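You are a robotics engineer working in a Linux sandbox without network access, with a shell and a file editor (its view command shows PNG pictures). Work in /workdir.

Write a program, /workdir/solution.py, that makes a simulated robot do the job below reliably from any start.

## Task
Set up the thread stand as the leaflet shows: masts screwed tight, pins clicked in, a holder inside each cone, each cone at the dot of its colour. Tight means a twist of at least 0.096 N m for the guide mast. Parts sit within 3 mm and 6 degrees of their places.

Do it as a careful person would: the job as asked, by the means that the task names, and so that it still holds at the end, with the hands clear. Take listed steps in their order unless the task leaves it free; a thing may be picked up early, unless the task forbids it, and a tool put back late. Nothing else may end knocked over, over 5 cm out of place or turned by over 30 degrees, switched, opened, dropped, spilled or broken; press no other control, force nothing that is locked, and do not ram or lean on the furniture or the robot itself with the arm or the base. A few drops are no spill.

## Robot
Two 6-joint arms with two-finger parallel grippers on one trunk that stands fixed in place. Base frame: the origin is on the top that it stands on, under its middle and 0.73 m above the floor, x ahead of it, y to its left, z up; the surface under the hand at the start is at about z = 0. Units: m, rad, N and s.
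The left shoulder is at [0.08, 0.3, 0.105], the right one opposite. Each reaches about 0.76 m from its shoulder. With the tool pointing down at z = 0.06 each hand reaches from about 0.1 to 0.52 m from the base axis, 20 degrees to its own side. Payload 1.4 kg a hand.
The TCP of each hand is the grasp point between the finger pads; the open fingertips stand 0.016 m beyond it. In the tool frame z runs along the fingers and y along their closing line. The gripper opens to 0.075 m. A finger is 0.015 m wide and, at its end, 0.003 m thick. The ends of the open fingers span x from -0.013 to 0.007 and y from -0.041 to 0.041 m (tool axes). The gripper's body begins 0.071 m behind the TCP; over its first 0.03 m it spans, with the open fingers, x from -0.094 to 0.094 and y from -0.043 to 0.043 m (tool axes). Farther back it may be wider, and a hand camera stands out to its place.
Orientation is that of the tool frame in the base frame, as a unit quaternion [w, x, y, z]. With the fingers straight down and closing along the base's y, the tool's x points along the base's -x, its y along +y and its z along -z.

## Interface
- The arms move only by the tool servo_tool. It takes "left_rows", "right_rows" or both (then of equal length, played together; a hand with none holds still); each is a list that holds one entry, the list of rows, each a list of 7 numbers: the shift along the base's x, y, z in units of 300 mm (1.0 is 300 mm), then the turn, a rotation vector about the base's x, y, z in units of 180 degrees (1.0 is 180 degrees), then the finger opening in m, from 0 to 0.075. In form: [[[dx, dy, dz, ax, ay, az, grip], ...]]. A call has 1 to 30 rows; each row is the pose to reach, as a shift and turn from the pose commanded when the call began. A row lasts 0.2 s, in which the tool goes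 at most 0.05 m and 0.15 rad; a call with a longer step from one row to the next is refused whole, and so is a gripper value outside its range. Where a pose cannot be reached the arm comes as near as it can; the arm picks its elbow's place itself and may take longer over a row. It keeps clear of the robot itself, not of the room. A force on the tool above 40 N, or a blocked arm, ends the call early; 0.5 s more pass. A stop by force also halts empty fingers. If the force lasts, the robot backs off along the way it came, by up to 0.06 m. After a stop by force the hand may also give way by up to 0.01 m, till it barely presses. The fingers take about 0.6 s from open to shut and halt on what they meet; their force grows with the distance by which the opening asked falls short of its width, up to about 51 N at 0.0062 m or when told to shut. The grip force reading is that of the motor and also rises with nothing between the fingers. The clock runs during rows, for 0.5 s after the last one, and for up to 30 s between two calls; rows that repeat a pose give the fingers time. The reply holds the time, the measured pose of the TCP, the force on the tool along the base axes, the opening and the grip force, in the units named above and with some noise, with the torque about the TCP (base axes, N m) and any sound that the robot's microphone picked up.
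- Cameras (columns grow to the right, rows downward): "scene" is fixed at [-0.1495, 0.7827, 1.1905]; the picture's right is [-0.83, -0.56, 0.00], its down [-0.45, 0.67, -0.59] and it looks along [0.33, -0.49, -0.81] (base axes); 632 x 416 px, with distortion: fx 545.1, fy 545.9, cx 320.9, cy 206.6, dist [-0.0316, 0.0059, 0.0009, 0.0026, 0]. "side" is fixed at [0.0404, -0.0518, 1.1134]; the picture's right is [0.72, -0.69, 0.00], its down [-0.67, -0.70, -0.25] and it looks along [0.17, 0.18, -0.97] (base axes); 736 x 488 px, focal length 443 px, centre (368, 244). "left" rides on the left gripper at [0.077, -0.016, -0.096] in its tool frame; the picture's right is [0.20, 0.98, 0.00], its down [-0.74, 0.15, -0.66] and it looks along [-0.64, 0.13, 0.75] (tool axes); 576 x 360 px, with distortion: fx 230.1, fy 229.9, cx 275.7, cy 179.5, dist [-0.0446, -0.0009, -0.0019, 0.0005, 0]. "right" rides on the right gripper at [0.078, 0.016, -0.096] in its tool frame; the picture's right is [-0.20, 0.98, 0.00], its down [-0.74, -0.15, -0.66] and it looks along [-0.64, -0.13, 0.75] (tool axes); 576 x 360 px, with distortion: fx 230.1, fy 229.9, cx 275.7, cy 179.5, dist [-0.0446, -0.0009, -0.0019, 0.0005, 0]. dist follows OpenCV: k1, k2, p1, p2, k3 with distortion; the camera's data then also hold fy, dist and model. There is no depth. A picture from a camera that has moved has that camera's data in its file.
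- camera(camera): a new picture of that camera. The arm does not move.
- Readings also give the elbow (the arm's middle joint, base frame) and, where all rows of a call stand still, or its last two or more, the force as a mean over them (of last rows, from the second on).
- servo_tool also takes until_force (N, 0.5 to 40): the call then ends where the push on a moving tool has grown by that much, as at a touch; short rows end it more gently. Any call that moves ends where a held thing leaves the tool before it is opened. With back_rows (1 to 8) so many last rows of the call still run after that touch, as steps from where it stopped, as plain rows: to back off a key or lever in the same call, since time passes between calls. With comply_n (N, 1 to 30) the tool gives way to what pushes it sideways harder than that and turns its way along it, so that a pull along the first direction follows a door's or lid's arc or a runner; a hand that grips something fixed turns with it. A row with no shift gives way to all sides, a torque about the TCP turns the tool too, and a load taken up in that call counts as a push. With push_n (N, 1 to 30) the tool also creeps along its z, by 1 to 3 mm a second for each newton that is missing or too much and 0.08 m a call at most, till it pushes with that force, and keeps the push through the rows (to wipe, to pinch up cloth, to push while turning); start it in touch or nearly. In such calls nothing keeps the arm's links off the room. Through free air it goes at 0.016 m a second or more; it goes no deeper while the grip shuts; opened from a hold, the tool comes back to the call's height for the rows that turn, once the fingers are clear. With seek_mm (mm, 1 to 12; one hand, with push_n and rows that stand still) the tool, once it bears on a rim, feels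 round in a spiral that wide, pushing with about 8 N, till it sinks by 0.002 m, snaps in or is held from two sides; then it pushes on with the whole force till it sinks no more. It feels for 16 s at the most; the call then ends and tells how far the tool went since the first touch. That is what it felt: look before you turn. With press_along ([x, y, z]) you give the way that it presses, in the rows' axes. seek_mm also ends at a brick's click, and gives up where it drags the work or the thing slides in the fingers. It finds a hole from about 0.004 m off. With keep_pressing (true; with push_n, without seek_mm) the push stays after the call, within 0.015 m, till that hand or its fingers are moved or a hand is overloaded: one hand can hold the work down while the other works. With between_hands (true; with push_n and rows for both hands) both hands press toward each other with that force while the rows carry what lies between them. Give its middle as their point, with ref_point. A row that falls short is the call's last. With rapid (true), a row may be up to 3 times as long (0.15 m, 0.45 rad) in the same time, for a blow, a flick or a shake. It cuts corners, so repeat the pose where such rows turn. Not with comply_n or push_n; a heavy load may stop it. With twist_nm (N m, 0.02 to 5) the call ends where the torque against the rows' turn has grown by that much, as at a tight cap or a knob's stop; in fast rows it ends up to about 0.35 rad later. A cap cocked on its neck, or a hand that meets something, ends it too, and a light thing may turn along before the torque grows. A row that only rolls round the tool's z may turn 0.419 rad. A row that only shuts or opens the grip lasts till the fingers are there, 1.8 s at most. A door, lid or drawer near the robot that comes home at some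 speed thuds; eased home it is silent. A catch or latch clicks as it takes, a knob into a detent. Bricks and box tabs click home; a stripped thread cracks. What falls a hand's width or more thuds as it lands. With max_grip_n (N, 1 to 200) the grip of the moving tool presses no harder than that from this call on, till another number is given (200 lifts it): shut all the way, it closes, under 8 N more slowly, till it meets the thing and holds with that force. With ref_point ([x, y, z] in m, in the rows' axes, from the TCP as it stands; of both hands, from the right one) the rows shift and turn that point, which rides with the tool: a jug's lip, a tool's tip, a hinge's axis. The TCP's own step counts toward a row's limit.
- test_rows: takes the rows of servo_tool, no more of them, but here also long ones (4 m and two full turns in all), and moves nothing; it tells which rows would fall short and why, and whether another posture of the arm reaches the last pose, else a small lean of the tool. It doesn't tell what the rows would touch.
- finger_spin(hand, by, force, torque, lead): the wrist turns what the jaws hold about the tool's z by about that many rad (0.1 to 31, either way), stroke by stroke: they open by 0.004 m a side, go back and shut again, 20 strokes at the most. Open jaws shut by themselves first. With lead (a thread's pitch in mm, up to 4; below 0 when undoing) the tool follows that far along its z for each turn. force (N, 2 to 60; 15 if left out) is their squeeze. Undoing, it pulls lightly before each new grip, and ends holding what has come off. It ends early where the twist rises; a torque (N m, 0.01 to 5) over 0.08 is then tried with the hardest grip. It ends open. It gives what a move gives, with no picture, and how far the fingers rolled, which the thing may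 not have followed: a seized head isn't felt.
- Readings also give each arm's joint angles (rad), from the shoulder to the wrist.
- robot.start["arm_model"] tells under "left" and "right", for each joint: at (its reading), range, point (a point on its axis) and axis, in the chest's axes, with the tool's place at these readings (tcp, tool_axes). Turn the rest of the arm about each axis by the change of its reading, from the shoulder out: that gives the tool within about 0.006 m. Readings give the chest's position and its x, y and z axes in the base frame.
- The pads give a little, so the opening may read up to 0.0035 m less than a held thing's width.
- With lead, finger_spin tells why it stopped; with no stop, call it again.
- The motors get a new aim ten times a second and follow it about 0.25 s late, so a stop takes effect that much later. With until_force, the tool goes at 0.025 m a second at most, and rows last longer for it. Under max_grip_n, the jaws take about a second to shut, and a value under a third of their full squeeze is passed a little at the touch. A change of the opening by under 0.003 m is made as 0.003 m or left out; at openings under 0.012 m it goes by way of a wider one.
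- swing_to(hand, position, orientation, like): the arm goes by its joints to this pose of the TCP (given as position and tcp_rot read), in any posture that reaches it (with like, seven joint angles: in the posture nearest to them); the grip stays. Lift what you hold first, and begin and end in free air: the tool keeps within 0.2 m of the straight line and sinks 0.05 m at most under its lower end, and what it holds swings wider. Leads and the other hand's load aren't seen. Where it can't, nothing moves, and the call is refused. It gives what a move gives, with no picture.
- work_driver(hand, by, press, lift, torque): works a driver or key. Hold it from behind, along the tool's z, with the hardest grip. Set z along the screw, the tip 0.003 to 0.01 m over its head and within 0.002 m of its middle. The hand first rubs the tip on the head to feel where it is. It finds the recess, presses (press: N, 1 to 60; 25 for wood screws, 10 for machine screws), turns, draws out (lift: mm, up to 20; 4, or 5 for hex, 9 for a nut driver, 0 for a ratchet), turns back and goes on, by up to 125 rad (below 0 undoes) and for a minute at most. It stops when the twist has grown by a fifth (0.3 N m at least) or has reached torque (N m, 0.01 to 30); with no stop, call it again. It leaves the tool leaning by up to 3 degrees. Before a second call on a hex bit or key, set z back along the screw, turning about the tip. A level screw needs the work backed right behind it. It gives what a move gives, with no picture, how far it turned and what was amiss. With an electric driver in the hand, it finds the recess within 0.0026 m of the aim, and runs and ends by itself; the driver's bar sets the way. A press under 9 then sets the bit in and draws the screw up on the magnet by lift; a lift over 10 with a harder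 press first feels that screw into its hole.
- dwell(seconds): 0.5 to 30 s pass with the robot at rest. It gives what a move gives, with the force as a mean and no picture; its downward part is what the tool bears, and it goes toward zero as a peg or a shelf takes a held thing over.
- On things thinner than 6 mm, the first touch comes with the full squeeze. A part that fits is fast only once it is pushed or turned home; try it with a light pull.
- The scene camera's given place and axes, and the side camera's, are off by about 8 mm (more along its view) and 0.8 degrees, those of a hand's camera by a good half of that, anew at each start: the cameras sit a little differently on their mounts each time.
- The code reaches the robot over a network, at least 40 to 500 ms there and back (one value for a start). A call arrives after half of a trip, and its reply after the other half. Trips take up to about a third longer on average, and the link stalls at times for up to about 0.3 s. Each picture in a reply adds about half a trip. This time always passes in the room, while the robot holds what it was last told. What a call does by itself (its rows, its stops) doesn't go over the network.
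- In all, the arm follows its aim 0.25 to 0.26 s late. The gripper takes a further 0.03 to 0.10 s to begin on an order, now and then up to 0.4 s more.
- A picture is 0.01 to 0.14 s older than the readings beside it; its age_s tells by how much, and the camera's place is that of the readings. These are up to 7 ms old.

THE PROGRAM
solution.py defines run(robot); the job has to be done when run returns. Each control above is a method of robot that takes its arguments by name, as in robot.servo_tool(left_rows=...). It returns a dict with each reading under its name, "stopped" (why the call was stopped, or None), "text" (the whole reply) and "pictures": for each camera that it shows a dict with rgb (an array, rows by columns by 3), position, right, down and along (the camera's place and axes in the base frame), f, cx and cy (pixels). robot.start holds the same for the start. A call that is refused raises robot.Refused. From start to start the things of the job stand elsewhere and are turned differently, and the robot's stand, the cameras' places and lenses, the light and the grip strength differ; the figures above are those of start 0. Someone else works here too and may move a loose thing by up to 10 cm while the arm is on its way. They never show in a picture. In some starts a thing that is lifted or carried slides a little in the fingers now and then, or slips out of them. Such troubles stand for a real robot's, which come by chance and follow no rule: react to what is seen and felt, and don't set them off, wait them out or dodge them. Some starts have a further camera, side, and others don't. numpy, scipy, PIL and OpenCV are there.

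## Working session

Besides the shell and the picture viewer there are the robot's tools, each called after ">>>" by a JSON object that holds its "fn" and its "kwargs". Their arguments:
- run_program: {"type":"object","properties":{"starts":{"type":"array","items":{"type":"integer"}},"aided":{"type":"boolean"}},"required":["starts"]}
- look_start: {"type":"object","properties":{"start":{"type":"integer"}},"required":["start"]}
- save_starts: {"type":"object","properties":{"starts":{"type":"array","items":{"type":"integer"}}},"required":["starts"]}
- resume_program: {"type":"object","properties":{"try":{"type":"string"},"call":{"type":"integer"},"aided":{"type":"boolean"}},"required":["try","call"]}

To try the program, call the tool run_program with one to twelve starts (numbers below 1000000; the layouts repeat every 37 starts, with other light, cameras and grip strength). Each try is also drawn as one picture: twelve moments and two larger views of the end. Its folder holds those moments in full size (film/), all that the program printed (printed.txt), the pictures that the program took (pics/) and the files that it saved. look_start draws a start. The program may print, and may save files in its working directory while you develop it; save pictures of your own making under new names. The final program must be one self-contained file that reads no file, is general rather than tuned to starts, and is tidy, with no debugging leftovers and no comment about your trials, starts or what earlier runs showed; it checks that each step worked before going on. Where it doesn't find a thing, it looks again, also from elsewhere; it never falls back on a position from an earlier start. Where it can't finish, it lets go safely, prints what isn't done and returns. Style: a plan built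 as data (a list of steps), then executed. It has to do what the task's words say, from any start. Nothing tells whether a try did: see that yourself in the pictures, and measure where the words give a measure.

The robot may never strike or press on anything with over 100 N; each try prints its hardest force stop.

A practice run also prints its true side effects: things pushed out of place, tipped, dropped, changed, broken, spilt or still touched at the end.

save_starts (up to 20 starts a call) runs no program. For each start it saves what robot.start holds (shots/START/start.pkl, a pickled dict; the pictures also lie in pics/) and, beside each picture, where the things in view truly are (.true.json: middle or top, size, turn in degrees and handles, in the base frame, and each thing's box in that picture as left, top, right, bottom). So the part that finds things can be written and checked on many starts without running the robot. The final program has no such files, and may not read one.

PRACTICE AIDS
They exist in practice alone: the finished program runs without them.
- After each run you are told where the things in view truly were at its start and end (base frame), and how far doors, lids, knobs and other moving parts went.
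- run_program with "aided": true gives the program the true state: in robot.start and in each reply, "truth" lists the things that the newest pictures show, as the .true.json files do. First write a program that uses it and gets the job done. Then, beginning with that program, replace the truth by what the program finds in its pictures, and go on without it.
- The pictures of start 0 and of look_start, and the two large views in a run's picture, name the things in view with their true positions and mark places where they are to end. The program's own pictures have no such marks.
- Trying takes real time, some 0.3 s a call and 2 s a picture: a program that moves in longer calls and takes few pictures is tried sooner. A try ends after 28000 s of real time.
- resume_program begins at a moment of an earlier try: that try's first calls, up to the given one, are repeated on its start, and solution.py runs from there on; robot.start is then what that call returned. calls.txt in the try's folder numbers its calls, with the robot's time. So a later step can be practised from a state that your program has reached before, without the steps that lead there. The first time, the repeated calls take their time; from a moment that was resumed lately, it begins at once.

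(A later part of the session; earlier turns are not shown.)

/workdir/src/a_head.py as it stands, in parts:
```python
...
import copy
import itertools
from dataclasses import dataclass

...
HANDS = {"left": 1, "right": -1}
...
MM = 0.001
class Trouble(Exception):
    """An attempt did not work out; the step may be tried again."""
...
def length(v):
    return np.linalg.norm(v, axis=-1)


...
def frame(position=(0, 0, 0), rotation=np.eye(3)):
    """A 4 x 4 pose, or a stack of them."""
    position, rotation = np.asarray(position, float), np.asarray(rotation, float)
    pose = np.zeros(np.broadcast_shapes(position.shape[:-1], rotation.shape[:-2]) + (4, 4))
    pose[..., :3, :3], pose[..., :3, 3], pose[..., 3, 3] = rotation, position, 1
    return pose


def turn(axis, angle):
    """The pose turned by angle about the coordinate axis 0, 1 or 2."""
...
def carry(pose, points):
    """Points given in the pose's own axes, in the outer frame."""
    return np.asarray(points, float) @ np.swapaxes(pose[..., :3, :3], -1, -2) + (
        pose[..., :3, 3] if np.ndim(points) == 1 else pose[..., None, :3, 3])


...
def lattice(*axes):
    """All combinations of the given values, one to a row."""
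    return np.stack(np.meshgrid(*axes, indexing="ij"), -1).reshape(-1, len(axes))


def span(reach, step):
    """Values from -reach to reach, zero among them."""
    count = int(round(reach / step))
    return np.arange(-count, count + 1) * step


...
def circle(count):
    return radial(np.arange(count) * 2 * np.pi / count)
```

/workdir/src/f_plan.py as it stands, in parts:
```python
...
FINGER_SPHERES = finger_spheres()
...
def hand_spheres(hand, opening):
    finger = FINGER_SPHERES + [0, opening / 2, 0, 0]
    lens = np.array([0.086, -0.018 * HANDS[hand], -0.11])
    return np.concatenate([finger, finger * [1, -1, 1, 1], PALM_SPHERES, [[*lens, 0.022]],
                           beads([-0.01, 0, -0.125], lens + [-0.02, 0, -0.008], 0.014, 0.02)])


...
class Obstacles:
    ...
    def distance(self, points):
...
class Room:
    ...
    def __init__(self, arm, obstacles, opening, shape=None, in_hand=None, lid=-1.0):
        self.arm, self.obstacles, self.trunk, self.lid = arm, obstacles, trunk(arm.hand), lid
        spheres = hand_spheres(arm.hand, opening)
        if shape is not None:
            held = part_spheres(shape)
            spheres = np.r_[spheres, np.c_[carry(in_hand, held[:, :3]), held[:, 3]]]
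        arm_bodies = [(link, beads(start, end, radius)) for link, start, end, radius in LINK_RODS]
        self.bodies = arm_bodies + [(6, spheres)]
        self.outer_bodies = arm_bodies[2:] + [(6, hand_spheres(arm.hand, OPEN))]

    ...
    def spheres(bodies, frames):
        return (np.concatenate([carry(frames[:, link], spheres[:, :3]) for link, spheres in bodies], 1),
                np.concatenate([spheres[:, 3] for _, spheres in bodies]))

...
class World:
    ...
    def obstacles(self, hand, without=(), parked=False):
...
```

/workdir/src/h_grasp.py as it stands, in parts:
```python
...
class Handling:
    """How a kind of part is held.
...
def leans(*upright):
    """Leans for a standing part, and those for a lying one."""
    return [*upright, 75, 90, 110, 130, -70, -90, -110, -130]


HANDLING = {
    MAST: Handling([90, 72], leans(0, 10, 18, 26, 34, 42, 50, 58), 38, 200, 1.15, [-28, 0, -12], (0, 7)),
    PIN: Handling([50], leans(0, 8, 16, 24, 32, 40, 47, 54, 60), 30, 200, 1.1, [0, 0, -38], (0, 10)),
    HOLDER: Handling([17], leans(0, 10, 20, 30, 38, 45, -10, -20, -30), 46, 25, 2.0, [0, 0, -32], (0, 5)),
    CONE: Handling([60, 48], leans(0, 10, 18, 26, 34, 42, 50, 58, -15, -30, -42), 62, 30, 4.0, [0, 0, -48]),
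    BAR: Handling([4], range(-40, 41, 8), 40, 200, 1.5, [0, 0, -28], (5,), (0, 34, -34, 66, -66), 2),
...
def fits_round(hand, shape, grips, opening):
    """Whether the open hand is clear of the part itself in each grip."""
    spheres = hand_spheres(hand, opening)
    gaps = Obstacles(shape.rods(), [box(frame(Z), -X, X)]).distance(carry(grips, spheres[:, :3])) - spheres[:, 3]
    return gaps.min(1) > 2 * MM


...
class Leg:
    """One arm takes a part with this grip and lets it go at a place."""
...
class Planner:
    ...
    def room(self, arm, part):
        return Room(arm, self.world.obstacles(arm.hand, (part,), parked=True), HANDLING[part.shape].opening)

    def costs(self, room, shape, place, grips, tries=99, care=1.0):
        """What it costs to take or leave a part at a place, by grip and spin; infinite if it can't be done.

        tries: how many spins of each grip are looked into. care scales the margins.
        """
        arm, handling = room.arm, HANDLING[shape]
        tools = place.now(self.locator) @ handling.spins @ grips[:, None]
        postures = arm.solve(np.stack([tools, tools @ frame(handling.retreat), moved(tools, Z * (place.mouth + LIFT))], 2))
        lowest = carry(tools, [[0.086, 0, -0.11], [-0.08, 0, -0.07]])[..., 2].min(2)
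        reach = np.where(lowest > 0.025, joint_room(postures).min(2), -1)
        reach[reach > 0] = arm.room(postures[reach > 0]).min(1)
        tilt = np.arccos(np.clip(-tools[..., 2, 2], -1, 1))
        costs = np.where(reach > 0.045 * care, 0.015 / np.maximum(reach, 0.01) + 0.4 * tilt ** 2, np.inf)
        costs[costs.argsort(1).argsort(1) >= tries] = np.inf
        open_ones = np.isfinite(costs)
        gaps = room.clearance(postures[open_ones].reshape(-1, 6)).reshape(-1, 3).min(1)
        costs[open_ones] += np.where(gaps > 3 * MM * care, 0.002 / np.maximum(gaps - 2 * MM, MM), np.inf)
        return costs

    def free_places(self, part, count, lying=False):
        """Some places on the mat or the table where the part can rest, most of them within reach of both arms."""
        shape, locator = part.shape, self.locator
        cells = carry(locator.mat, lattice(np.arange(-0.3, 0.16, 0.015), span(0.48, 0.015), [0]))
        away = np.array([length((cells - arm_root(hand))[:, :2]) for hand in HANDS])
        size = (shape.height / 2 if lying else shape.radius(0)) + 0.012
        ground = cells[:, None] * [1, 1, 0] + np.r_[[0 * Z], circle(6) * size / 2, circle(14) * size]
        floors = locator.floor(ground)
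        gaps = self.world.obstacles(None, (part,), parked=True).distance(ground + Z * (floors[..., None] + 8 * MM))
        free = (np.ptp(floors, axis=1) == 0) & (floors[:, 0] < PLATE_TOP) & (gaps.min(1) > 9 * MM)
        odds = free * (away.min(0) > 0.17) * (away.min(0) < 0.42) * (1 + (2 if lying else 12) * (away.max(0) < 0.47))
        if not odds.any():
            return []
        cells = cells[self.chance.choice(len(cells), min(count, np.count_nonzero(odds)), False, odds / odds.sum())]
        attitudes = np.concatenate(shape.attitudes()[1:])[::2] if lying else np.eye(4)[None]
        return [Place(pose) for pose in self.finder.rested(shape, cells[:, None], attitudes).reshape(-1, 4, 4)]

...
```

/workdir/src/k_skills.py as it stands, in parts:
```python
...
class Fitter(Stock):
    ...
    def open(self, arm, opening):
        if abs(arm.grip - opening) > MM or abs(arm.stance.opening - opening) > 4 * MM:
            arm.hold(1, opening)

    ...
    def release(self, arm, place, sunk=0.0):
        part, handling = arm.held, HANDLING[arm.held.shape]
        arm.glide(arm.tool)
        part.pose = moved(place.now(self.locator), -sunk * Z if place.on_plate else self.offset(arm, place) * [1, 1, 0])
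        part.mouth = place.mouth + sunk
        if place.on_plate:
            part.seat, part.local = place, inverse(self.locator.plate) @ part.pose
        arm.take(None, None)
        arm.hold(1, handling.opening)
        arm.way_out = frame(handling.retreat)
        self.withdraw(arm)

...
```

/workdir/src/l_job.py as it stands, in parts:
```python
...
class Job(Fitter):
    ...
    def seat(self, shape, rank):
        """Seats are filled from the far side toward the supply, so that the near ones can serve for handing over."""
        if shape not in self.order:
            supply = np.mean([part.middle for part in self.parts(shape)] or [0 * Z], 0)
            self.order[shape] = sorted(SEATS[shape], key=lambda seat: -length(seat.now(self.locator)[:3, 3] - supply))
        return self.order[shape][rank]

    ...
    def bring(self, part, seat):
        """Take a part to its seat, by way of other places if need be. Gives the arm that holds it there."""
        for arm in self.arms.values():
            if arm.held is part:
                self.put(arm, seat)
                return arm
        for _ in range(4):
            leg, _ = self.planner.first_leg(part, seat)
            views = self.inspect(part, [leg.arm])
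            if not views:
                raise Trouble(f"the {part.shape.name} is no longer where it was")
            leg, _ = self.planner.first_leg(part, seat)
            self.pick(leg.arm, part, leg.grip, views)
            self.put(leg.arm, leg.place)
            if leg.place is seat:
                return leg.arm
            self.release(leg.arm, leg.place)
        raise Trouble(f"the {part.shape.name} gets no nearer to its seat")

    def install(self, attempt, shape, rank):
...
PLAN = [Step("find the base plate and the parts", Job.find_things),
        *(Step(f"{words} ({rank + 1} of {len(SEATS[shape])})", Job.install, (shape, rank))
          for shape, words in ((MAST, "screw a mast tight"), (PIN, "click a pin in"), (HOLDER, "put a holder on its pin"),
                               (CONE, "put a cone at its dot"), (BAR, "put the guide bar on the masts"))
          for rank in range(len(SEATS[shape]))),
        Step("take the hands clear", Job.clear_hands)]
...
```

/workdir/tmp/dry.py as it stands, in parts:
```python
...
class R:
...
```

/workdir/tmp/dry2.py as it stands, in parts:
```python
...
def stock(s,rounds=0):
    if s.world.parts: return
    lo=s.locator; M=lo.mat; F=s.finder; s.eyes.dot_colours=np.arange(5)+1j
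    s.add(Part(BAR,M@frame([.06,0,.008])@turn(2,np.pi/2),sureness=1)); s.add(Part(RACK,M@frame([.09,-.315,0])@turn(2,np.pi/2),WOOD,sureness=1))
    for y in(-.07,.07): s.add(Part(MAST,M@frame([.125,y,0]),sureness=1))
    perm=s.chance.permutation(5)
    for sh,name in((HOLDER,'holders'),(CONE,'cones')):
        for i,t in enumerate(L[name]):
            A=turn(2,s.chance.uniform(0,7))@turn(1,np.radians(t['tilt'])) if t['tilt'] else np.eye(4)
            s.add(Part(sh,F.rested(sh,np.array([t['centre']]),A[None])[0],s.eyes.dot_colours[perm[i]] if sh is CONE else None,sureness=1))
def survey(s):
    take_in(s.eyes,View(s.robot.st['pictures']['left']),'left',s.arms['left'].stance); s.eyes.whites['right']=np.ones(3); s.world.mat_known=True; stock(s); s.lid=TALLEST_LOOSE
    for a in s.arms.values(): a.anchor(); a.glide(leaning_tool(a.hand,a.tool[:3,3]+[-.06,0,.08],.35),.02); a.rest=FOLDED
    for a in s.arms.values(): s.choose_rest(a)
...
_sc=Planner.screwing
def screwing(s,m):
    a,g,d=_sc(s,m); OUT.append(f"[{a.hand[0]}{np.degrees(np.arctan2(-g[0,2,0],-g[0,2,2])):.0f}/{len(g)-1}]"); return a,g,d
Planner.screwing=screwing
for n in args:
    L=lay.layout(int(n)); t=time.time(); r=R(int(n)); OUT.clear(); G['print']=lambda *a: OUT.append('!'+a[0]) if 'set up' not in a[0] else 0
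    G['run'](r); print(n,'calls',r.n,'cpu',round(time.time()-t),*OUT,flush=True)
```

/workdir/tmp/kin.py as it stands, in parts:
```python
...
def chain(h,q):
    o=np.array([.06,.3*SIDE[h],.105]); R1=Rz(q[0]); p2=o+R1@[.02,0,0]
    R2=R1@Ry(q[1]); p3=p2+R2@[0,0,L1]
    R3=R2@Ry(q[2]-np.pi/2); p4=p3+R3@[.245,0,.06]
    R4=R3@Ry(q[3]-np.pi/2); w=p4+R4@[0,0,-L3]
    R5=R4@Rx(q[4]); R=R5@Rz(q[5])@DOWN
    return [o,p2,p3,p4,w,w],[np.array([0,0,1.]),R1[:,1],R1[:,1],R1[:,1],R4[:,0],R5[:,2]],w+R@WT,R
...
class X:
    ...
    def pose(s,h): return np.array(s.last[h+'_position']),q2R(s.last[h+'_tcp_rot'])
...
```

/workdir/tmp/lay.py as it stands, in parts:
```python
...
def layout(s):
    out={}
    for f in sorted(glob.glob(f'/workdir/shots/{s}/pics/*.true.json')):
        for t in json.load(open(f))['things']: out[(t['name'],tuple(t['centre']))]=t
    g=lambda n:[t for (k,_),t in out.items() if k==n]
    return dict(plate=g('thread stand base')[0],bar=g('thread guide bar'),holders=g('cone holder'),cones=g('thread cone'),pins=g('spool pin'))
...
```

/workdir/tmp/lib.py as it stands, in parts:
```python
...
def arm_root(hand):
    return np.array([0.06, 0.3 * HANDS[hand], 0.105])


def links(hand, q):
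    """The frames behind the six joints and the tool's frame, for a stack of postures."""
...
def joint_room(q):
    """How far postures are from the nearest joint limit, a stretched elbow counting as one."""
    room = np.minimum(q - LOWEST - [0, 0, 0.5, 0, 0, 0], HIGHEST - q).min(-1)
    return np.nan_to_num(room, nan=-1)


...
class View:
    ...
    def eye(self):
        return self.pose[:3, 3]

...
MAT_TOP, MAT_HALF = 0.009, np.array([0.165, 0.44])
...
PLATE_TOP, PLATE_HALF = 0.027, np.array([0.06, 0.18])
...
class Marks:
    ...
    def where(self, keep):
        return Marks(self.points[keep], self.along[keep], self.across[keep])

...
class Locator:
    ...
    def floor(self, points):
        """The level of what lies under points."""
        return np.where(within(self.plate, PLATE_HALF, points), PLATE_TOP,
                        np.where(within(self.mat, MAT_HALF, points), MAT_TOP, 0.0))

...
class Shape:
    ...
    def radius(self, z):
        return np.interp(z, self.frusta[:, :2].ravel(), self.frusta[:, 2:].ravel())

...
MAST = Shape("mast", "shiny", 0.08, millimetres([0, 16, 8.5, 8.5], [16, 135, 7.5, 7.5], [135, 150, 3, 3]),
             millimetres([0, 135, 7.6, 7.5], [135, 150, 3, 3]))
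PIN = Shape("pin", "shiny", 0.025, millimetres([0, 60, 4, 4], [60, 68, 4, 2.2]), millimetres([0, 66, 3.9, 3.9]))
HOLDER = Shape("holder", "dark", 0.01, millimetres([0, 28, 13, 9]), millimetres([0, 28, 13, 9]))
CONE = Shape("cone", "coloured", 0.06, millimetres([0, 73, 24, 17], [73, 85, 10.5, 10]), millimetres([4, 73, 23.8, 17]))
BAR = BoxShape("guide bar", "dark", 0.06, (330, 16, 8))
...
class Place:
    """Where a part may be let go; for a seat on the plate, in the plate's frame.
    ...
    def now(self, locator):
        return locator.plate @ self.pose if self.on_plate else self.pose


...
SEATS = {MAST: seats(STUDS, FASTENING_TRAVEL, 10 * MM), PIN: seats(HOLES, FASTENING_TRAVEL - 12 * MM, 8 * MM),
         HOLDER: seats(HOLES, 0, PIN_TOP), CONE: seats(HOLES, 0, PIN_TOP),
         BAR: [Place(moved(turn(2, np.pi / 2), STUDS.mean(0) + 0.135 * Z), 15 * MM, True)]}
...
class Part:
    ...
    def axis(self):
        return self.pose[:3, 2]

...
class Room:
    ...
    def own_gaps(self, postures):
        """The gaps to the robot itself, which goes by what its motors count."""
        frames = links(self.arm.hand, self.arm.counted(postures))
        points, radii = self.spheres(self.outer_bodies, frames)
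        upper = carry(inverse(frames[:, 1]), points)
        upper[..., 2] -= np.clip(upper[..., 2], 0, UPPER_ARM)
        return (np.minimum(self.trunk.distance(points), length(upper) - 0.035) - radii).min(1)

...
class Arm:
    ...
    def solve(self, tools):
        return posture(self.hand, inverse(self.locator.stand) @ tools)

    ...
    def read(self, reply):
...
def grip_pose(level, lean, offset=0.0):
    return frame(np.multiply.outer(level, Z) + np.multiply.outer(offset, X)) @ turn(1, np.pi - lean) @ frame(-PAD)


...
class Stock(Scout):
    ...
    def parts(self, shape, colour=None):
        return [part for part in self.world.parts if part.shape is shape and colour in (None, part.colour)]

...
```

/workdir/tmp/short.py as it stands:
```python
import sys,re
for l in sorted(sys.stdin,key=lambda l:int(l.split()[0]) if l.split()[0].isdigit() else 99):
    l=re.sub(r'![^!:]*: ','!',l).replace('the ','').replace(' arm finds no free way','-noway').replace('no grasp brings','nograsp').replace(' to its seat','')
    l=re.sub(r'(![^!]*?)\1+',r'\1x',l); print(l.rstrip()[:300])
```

```bash
cd /workdir; python3 - <<'E'
s=open('src/h_grasp.py').read()
s=s.replace("return [*upright, 75, 90, 110, 130, -70, -90, -110, -130]","return [*upright, *(way * lean for lean in (66, 78, 92, 106, 120, 134) for way in (1, -1))]")
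s=s.replace("Handling([17], leans(0, 10, 20, 30, 38, 45, -10, -20, -30), 46, 25, 2.0, [0, 0, -32], (0, 5))","Handling([17, 20], leans(0, 10, 20, 30, 38, 45, 58, -10, -20, -30, -55), 44, 25, 2.0, [0, 0, -32], (0, 4, 7))")
s=s.replace("-15, -30, -42), 62, 30, 4.0, [0, 0, -48]),","-15, -30, -42, -54), 60, 30, 4.0, [0, 0, -48], (0, 8)),")
a=s.index("    def free_places("); b=s.index("    def screwing(")
s=s[:a]+'''    def free_spots(self, part, count, size):
        """Some spots with size of free room on the mat or the table, most of them within reach of both arms."""
        locator = self.locator
        cells = carry(locator.mat, lattice(np.arange(-0.3, 0.16, 0.015), span(0.48, 0.015), [-MAT_TOP]))
        away = np.array([length((cells - arm_root(hand))[:, :2]) for hand in HANDS])
        ground = cells[:, None] + np.r_[[0 * Z], circle(6) / 2, circle(14)] * (size + 0.012)
        floors = locator.floor(ground)
        gaps = self.world.obstacles(None, (part,), parked=True).distance(ground + Z * (floors[..., None] + 8 * MM))
        free = (np.ptp(floors, axis=1) == 0) & (floors[:, 0] < PLATE_TOP) & (gaps.min(1) > 9 * MM)
        odds = free * (away.min(0) > 0.17) * (away.min(0) < 0.42) * (1e-9 + (1 + 12 * part.upright * (away.max(0) < 0.47)))
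        if not part.upright:
            odds *= np.exp(-length(cells - part.middle) / 0.25)
        return cells[self.chance.choice(len(cells), min(count, np.count_nonzero(odds)), False, (odds + 1e-30) / (odds + 1e-30).sum())]

    def stopovers(self, part, goal):
        """Yield more and more places where the part may wait on its way, each with the pose in which it comes to rest."""
        shape, rested = part.shape, self.finder.rested
        if shape in (MAST, PIN):
            taken = [other.seat for other in self.world.parts]
            yield [(seat, seat) for seat in SEATS[shape] if seat is not goal and seat not in taken]
        elif shape is not BAR:
            standing = [Place(pose) for pose in rested(shape, self.free_spots(part, 24, shape.radius(0)), np.eye(4))]
            yield [(place, place) for place in standing]
            if not part.upright:
                tipped = turn(2, np.arange(6) * np.pi / 3) @ turn(1, 0.5 * np.arctan2(shape.radius(0), shape.height / 2))
                yield [(Place(pose), place) for place in standing[:8] for pose in rested(shape, place.pose[:3, 3], tipped)]
        if not part.upright:
            attitudes = np.concatenate(shape.attitudes()[1:])[::2]
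            poses = rested(shape, self.free_spots(part, 6, shape.height / 2)[:, None], attitudes).reshape(-1, 4, 4)
            yield [(place, place) for place in map(Place, poses)]

    def first_leg(self, part, goal):
        """The first leg of the cheapest way to the goal."""
        shape, handling, arms = part.shape, HANDLING[part.shape], list(self.world.arms.values())
        rooms = [self.room(arm, part) for arm in arms]
        usable = fits_round(arms[0].hand, shape, handling.grips, handling.opening)
        grips, extra = handling.grips[usable], handling.costs[usable]

        @functools.cache
        def table(place, tries=2):
            return np.array([self.costs(room, shape, place, grips, tries) for room in rooms])

        first = table(Place(part.pose, part.mouth), 99)
        places, leaving, taking = [goal], [table(goal, 99).min(2)], [np.inf + extra + np.zeros((2, 1))]
        for more in itertools.chain([[]], self.stopovers(part, goal)):
            places += [place for place, _ in more]
            leaving += [table(place).min(2) + 0.5 * place.on_plate for place, _ in more]
            taking += [table(settled).min(2) for _, settled in more]
            legs = (np.array(taking) + np.array(leaving)[:, None] + extra).min((2, 3)) + 1
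            onward = dijkstra(np.where(np.isinf(legs), 0, legs), indices=0)
            totals = first.min(2) + extra + np.array(leaving) + 1 + onward[:, None, None]
            if totals.min() < 2.8 + 1.8 * (len(places) > 1) + 1.2 * (not part.upright):
                break
        if np.isinf(totals.min()):
            raise Trouble(f"no grasp brings the {shape.name} to its seat")
        place, arm, grip = np.unravel_index(totals.argmin(), totals.shape)
        return Leg(arms[arm], handling.spins[first[arm, grip].argmin()] @ grips[grip], places[place])

'''+s[b:]
s=s.replace("reach = np.where(lowest > 0.025, joint_room","reach = np.where(lowest > 0.018, joint_room")
open('src/h_grasp.py','w').write(s)
s=open('src/a_head.py').read()
s=s.replace("import itertools\n","import functools\nimport itertools\n")
open('src/a_head.py','w').write(s)
s=open('src/l_job.py').read()
s=s.replace("leg, _ = self.planner","leg = self.planner")
open('src/l_job.py','w').write(s)
s=open('src/f_plan.py').read()
s=s.replace('''        spheres = hand_spheres(arm.hand, opening)
        if shape''','''        spheres = hand_spheres(arm.hand, opening)
        spheres[2 * len(FINGER_SPHERES):, 3] += 3 * MM
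        if shape''')
open('src/f_plan.py','w').write(s)
s=open('src/k_skills.py').read()
s=s.replace('''        part.mouth = place.mouth + sunk
''','''        if part.upright and not place.on_plate:
            part.pose = self.finder.rested(part.shape, part.middle, np.eye(4))
        part.mouth = place.mouth + sunk
''')
open('src/k_skills.py','w').write(s)
s=open('tmp/dry2.py').read()
s=s.replace("A=turn(2,s.chance.uniform(0,7))@","A=turn(2,np.pi if 0<t['tilt']<40 else np.random.default_rng(SEED).uniform(0,7))@").replace("L=lay.layout(int(n));","L=lay.layout(int(n)%37); SEED=int(n);").replace("r=R(int(n))","r=R(int(n)%37)")
s=s.replace("for n in args:","if os.environ.get('ODD'):\n    _i=Job.install\n    def install(s,attempt,shape,rank):\n        if shape in(MAST,PIN) or shape is not BAR and rank<4:\n            seat=s.seat(shape,rank); P=[p for p in s.parts(shape) if not p.fastened]; p=max(P,key=lambda p:p.axis[2]); odd=[q for q in P if q is not p]\n            if shape is CONE:\n                c=s.eyes.dot_colours[SEATS[CONE].index(seat)]; o=s.parts(CONE,c)[0]; o.colour,p.colour=p.colour,c\n            p.seat=seat; p.local=seat.pose; p.pose=seat.now(s.locator); p.fastened=True; return\n        if shape is not BAR: _i(s,attempt,shape,rank)\n    for st in PLAN:\n        if st.action is _i: st.action=install\nfor n in args:")
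open('tmp/dry2.py','w').write(s)
E
./build.sh; cat > tmp/par.sh <<'E'
#!/bin/bash
export OMP_NUM_THREADS=1 OPENBLAS_NUM_THREADS=1
A=(); B=(); i=0; for n in "$@"; do if ((i++%2)); then A+=($n); else B+=($n); fi; done
python3 /workdir/tmp/dry2.py ${A[@]} > /tmp/d0.txt 2>&1 & python3 /workdir/tmp/dry2.py ${B[@]} > /tmp/d1.txt 2>&1; wait; cat /tmp/d0.txt /tmp/d1.txt | python3 /workdir/tmp/short.py
E
chmod +x tmp/par.sh; time ODD=1 tmp/par.sh 0 2 9 15 28 30 26 31 19 8 46 52 65 67 63 68 56 45 83 89 102 104 100 105 93 82
```

```text
0 calls 34 cpu 28 !nograsp holder xcl-92~ cl66 !put a holder on its pin (5 of 5)
2 calls 21 cpu 16 !nograsp holder xCl0 !put a holder on its pin (5 of 5)
8 calls 46 cpu 7 Hr-10 cl-66~ Cl10
9 calls 21 cpu 56 !nograsp holder xCl34 !put a holder on its pin (5 of 5)
15 calls 23 cpu 54 !nograsp holder xcl-54 !put a holder on its pin (5 of 5)
19 calls 18 cpu 13 Hr10 !cone is no longer where it was !no cone for this seat is found x!right-noway x!put a cone at its dot (5 of 5); take hands clear
26 calls 19 cpu 31 Hr0 !nograsp cone x!put a cone at its dot (5 of 5)
28 calls 22 cpu 51 !nograsp holder xCl0 !put a holder on its pin (5 of 5)
30 calls 22 cpu 43 !nograsp holder xcl66 !put a holder on its pin (5 of 5)
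31 calls 18 cpu 18 Hr10 !cone is no longer where it was !no cone for this seat is found x!right-noway x!put a cone at its dot (5 of 5); take hands clear
45 calls 44 cpu 5 Hr-10 cl-54~ Cl10
46 calls 21 cpu 53 !nograsp holder xCl34 !put a holder on its pin (5 of 5)
52 calls 44 cpu 39 hl134~ hr66~ Hr10 !cone is no longer where it was !no cone for this seat is found x!right-noway x!put a cone at its dot (5 of 5); take hands clear
56 calls 18 cpu 11 Hr10 !cone is no longer where it was !no cone for this seat is found x!right-noway x!put a cone at its dot (5 of 5); take hands clear
63 calls 19 cpu 29 Hr0 !nograsp cone x!put a cone at its dot (5 of 5)
65 calls 22 cpu 51 !nograsp holder xCl0 !put a holder on its pin (5 of 5)
67 calls 23 cpu 41 !nograsp holder xcl66 !put a holder on its pin (5 of 5)
68 calls 18 cpu 13 Hr10 !cone is no longer where it was !no cone for this seat is found x!right-noway x!put a cone at its dot (5 of 5); take hands clear
82 calls 57 cpu 13 Hr-10 cl120~ cl66~ Cl10
83 calls 21 cpu 43 !nograsp holder xCl34 !put a holder on its pin (5 of 5)
89 calls 45 cpu 48 !nograsp holder hl120~ hr66~ Hr10 !cone is no longer where it was !no cone for this seat is found x!right-noway x!put a cone at its dot (5 of 5); take hands clear
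93 calls 18 cpu 14 Hr10 !cone is no longer where it was !no cone for this seat is found x!right-noway x!put a cone at its dot (5 of 5); take hands clear
100 calls 19 cpu 30 Hr0 !nograsp cone x!put a cone at its dot (5 of 5)
102 calls 22 cpu 46 !nograsp holder xCl0 !put a holder on its pin (5 of 5)
104 calls 22 cpu 38 !nograsp holder xcl66 !put a holder on its pin (5 of 5)
105 calls 18 cpu 16 Hr10 !cone is no longer where it was !no cone for this seat is found x!right-noway x!put a cone at its dot (5 of 5); take hands clear
real	7m37.119s
user	13m9.244s
sys	0m2.336s
```

```bash
cd /workdir; cat > tmp/pl.py <<'E'
import sys,os; A=sys.argv[1:]; sys.argv=sys.argv[:1]; os.environ['ODD']=''
exec(open('/workdir/tmp/dry2.py').read())
for n in A:
    L=lay.layout(int(n)%37); SEED=int(n); j=Job(R(int(n)%37)); j.survey(); P=j.planner
    for part in j.world.parts:
        if part.axis[2]>.99: continue
        sh=part.shape; H=HANDLING[sh]; print(n,sh.name,np.round(part.middle*1000),np.round(part.axis,2)); use=fits_round('left',sh,H.grips,H.opening); g=H.grips[use]
        lean=np.round(np.degrees(np.arctan2(-g[:,2,0],-g[:,2,2]))).astype(int)
        def show(tag,places,tries=99):
            c=np.array([[P.costs(P.room(a,part),sh,p,g,tries).min(1) for a in j.arms.values()] for p in places]).min((0,1)); print('  ',tag,{int(l):round(float(c[lean==l].min()),1) for l in np.unique(lean[np.isfinite(c)])})
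        show('take',[Place(part.pose)])
        if os.environ.get('ALL'):
            for more in P.stopovers(part,None): show('stop',[p for p,_ in more][:16],2)
E
ALL=1 python3 tmp/pl.py 9 26; python3 tmp/pl.py 0 2 15 28 30 46 63 65
```

```text
9 holder [ 104. -190.   11.] [ 0.98 -0.19 -0.1 ]
   take {}
   stop {-30: 0.3, -20: 0.2, -10: 0.2, 0: 0.2, 10: 0.2, 20: 0.2, 30: 0.3, 38: 0.3, 45: 0.4}
   stop {-55: 0.5, -30: 0.2, -20: 0.1, -10: 0.2, 0: 0.2, 10: 0.2, 20: 0.2, 30: 0.2, 38: 0.2, 45: 0.2, 58: 0.3, 66: 0.4}
   stop {-134: 0.8, -120: 0.6, -106: 0.4, -92: 0.4, -78: 0.6, -66: 0.8, -55: 1.0, 66: 0.7, 78: 0.6, 92: 0.4, 106: 0.4, 120: 0.6, 134: 0.8}
9 cone [112. 458.  47.] [-0.26  0.    0.97]
   take {-42: 0.6, -30: 0.3, -15: 0.2, 0: 0.1, 10: 0.1, 18: 0.2, 26: 0.2, 34: 0.3, 42: 0.4, 50: 1.1}
   stop {-54: 0.7, -42: 0.4, -30: 0.2, -15: 0.1, 0: 0.1, 10: 0.1, 18: 0.1, 26: 0.2, 34: 0.2, 42: 0.3, 50: 0.4, 58: 0.6, 66: 1.1}
26 cone [577. 406.  20.] [-0.95 -0.29 -0.09]
   take {}
   stop {-54: 0.5, -42: 0.3, -30: 0.2, -15: 0.1, 0: 0.1, 10: 0.1, 18: 0.1, 26: 0.1, 34: 0.2, 42: 0.3, 50: 0.4, 58: 0.5, 66: 1.0}
   stop {-66: 0.7, -54: 0.3, -42: 0.2, -30: 0.1, -15: 0.1, 0: 0.1, 10: 0.1, 18: 0.1, 26: 0.1, 34: 0.1, 42: 0.2, 50: 0.2, 58: 0.3, 66: 0.4, 78: 0.7}
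   stop {-120: 0.3, -106: 0.2, -92: 0.2, -78: 0.2, -66: 0.3, -54: 0.4, 66: 0.5, 78: 0.2, 92: 0.2, 106: 0.2, 120: 0.2, 134: 0.4}
0 holder [ 121. -381.   18.] [-0.41  0.    0.91]
   take {-55: 1.1}
0 cone [530. 403.  20.] [-0.25 -0.96 -0.09]
   take {-106: 0.4, -92: 0.3, 92: 0.5}
2 holder [ 172. -336.   18.] [-0.42  0.    0.91]
   take {-55: 0.6}
15 holder [ 156. -229.   11.] [ 0.14 -0.99 -0.1 ]
   take {}
15 cone [190. 512.  20.] [ 0.14 -0.99 -0.09]
   take {-120: 0.4, -106: 0.2, -92: 0.2, -78: 0.2, -66: 0.3, -54: 0.4, 66: 0.4, 78: 0.6}
28 holder [ 170. -323.   11.] [ 0.94 -0.31 -0.1 ]
   take {}
30 holder [ 158. -351.   11.] [-0.08  0.99 -0.1 ]
   take {}
30 cone [255. 401.  20.] [-0.08  0.99 -0.09]
   take {-120: 0.3, -106: 0.2, -92: 0.2, -78: 0.6, 58: 0.6, 66: 0.3, 78: 0.2, 92: 0.2, 106: 0.2, 120: 0.3, 134: 0.4}
46 holder [ 104. -190.   11.] [ 0.99  0.06 -0.1 ]
   take {}
46 cone [112. 458.  47.] [-0.26  0.    0.97]
   take {-42: 0.6, -30: 0.3, -15: 0.2, 0: 0.1, 10: 0.1, 18: 0.2, 26: 0.2, 34: 0.3, 42: 0.4, 50: 1.1}
63 cone [577. 406.  20.] [-0.71 -0.7  -0.09]
   take {}
65 holder [ 170. -323.   11.] [ 0.94  0.32 -0.1 ]
   take {}
```

```bash
cd /workdir; cat > tmp/pl2.py <<'E'
import sys,os; A=sys.argv[1:]; sys.argv=sys.argv[:1]; os.environ['ODD']=''
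exec(open('/workdir/tmp/dry2.py').read())
for n in A:
    L=lay.layout(int(n)%37); SEED=int(n); j=Job(R(int(n)%37)); j.survey(); P=j.planner
    part=min(j.world.parts,key=lambda p:p.axis[2]-(p.shape is HOLDER)*.3); sh=part.shape; H=HANDLING[sh]; print(n,sh.name,np.round(part.middle*1000),np.round(part.axis,2))
    T=lattice([.017 if sh is HOLDER else .05],np.radians(np.arange(-170,171,7)),[0,.004,.008],np.radians(np.arange(0,360,7.5)))
    tools=part.pose@turn(2,T[:,3])@grip_pose(T[:,0],T[:,1])@frame(-np.outer(T[:,2],Z))
    for a in j.arms.values():
        q=a.solve(tools); ok=joint_room(q)>.03; q2=a.solve(tools@frame(H.retreat)); r=P.room(a,part)
        if not ok.any(): continue
        own=r.own_gaps(q[ok]); pts,rad=r.spheres(r.bodies,links(a.hand,q[ok])); d=r.obstacles.distance(pts)-rad; ob=d.min(1); o=np.argsort(-np.minimum(own-.002,ob))[:4]
        for i in o: print('   ',a.hand,'lean %d sh %d spin %d'%(T[ok][i,1]*57.3,T[ok][i,2]*1000,T[ok][i,3]*57.3),'own %.1f obs %.1f at'%(own[i]*1000,ob[i]*1000),np.round(pts[i,d[i].argmin()]*1000),'room %.2f %.2f'%(joint_room(q[ok][i]),joint_room(q2[ok][i])),np.round(np.degrees(q[ok][i])))
E
python3 tmp/pl2.py 0 9 15 28 30 26
```

```text
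0 cone [530. 403.  20.] [-0.25 -0.96 -0.09]
    left lean 103 sh 8 spin 0 own 172.2 obs 17.1 at [560. 393.  16.] room 0.06 -0.11 [  10.   50.   53.   80.   -7. -115.]
    left lean -100 sh 8 spin 187 own 172.2 obs 13.3 at [499. 409.  13.] room 0.26 0.05 [19. 53. 51. 73. -8. 56.]
    left lean 103 sh 4 spin 0 own 172.2 obs 13.1 at [560. 393.  12.] room 0.06 -0.08 [  10.   50.   54.   79.   -7. -114.]
    left lean -107 sh 8 spin 187 own 170.8 obs 12.8 at [499. 408.  12.] room 0.09 -1.00 [ 21.  61.  38.  83. -14.  53.]
9 holder [ 104. -190.   11.] [ 0.98 -0.19 -0.1 ]
    left lean -107 sh 8 spin 157 own 46.1 obs -0.8 at [  99. -213.   17.] room 0.39 0.40 [-92.  31.  96.  30.   8. -96.]
    left lean 117 sh 8 spin 337 own 88.5 obs -1.1 at [ 105. -170.   -2.] room 0.71 0.69 [-85.  30.  95.  29.  15.  77.]
    left lean -100 sh 8 spin 157 own 45.0 obs -1.1 at [  99. -213.   18.] room 0.34 0.34 [-89.  30.  95.  32.  -0. -98.]
    left lean 110 sh 8 spin 337 own 94.5 obs -1.2 at [  98. -213.   17.] room 0.75 0.74 [-82.  31.  92.  32.   7.  75.]
    right lean 68 sh 8 spin 345 own -2.6 obs -3.5 at [ 134. -170.    5.] room 0.36 0.23 [ 36.   7. 136.  67.  10. -46.]
    right lean 75 sh 8 spin 330 own -2.5 obs -4.9 at [ 143. -167.    6.] room 0.26 0.13 [ 47.  14. 129.  73.   2. -59.]
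    right lean 82 sh 8 spin 322 own -2.5 obs -4.9 at [ 142. -165.    5.] room 0.21 0.08 [ 54.  17. 126.  76.  -3. -66.]
    right lean 89 sh 8 spin 315 own -2.5 obs -4.9 at [ 140. -163.    4.] room 0.14 0.02 [ 60.  22. 123.  80.  -8. -72.]
15 holder [ 156. -229.   11.] [ 0.14 -0.99 -0.1 ]
    left lean 131 sh 8 spin 7 own 77.4 obs 2.6 at [ 180. -226.    9.] room 0.87 0.93 [-82.  39.  81.  25.   6.  -5.]
    left lean 117 sh 8 spin 0 own 101.4 obs 2.6 at [ 179. -224.    7.] room 0.29 0.29 [-80.  55.  47.  57.  -1.  -2.]
    left lean 124 sh 8 spin 0 own 89.6 obs 2.5 at [ 179. -225.    6.] room 0.62 0.65 [-79.  46.  66.  40.  -1.  -2.]
    left lean 131 sh 8 spin 0 own 81.0 obs 2.4 at [ 179. -225.    6.] room 0.86 0.92 [-79.  39.  80.  26.  -2.  -2.]
    right lean -107 sh 8 spin 165 own 3.0 obs 1.2 at [ 180. -227.    9.] room 0.40 0.27 [ 49.  -5. 138.  65.   1.  52.]
    right lean -100 sh 8 spin 165 own 5.8 obs 0.8 at [ 182. -233.    9.] room 0.42 0.28 [ 44.  -9. 140.  64.   5.  57.]
    right lean -86 sh 8 spin 172 own 2.5 obs 2.2 at [ 180. -234.    5.] room 0.48 0.33 [ 34. -25. 147.  61.  12.  64.]
    right lean -93 sh 8 spin 165 own 8.8 obs 0.5 at [ 182. -233.    8.] room 0.43 0.29 [ 38. -13. 142.  64.  10.  62.]
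28 holder [ 170. -323.   11.] [ 0.94 -0.31 -0.1 ]
    left lean -86 sh 8 spin 135 own 172.2 obs -2.5 at [ 183. -306.   -4.] room 0.09 0.06 [ -74.   52.   66.   25.  -31. -113.]
    left lean -86 sh 4 spin 135 own 172.2 obs -2.8 at [ 183. -303.   -2.] room 0.09 0.06 [ -75.   53.   66.   25.  -31. -113.]
    left lean -93 sh 8 spin 127 own 147.4 obs -2.9 at [ 183. -301.   -2.] room 0.20 0.18 [ -76.   47.   83.    3.  -26. -106.]
    left lean -86 sh 8 spin 142 own 172.2 obs -3.2 at [ 112. -289.  100.] room 0.05 0.02 [ -75.   59.   50.   43.  -27. -115.]
    right lean 68 sh 8 spin 7 own 6.4 obs 2.0 at [ 196. -361.   13.] room 0.36 0.22 [-20.  11. 130.  68.   6.   4.]
    right lean 75 sh 8 spin 0 own 4.0 obs 1.6 at [ 193. -305.   11.] room 0.41 0.28 [-15.   3. 134.  64.   1.  -3.]
    right lean 68 sh 8 spin 0 own 12.0 obs 0.1 at [ 192. -305.    9.] room 0.36 0.22 [-15.  10. 130.  68.   1.  -3.]
    right lean 82 sh 8 spin 352 own 4.2 obs 0.1 at [ 192. -304.    9.] room 0.46 0.32 [ -8.  -4. 137.  62.  -5. -11.]
30 holder [ 158. -351.   11.] [-0.08  0.99 -0.1 ]
    left lean -51 sh 8 spin 180 own 167.6 obs 1.4 at [ 117. -310.   65.] room 0.21 0.42 [-81.  63.  43.  30.  -3.  -3.]
    left lean -51 sh 8 spin 187 own 169.8 obs 1.1 at [ 181. -340.    7.] room 0.17 0.39 [-79.  64.  41.  31. -11.  -0.]
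    left lean -51 sh 4 spin 180 own 170.2 obs 0.8 at [ 182. -343.    8.] room 0.18 0.40 [-81.  64.  41.  30.  -3.  -3.]
    left lean -51 sh 0 spin 180 own 172.2 obs 0.4 at [ 182. -345.    5.] room 0.14 0.37 [-81.  65.  39.  31.  -3.  -3.]
    right lean -100 sh 8 spin 187 own 6.3 obs 2.2 at [ 181. -351.    5.] room 0.46 0.32 [-39. -18. 145.  62.  -2. -48.]
    right lean -107 sh 8 spin 187 own 3.6 obs 1.2 at [ 183. -359.   10.] room 0.45 0.31 [-44. -12. 143.  62.   2. -42.]
    right lean -93 sh 8 spin 195 own 7.3 obs 0.8 at [ 183. -353.    9.] room 0.42 0.28 [-28. -16. 143.  64. -10. -60.]
    right lean -100 sh 8 spin 202 own 11.9 obs 0.3 at [ 179. -352.   -0.] room 0.36 0.23 [-30.  -4. 138.  67.  -9. -60.]
26 cone [577. 406.  20.] [-0.95 -0.29 -0.09]
    left lean -79 sh 8 spin 225 own 149.4 obs -1.7 at [559. 427.  -2.] room 0.25 0.11 [ 26.  61.  45.  62. -46.  -1.]
    left lean -72 sh 8 spin 225 own 172.2 obs -2.3 at [559. 426.  -2.] room 0.62 0.60 [ 26.  51.  66.  41. -46.   6.]
    left lean -72 sh 4 spin 225 own 172.2 obs -2.5 at [561. 424.  -5.] room 0.62 0.60 [ 26.  51.  66.  41. -46.   6.]
    left lean -79 sh 8 spin 232 own 141.4 obs -2.5 at [560. 424.  -5.] room 0.20 -0.02 [ 27.  65.  42.  64. -54.  -2.]
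```

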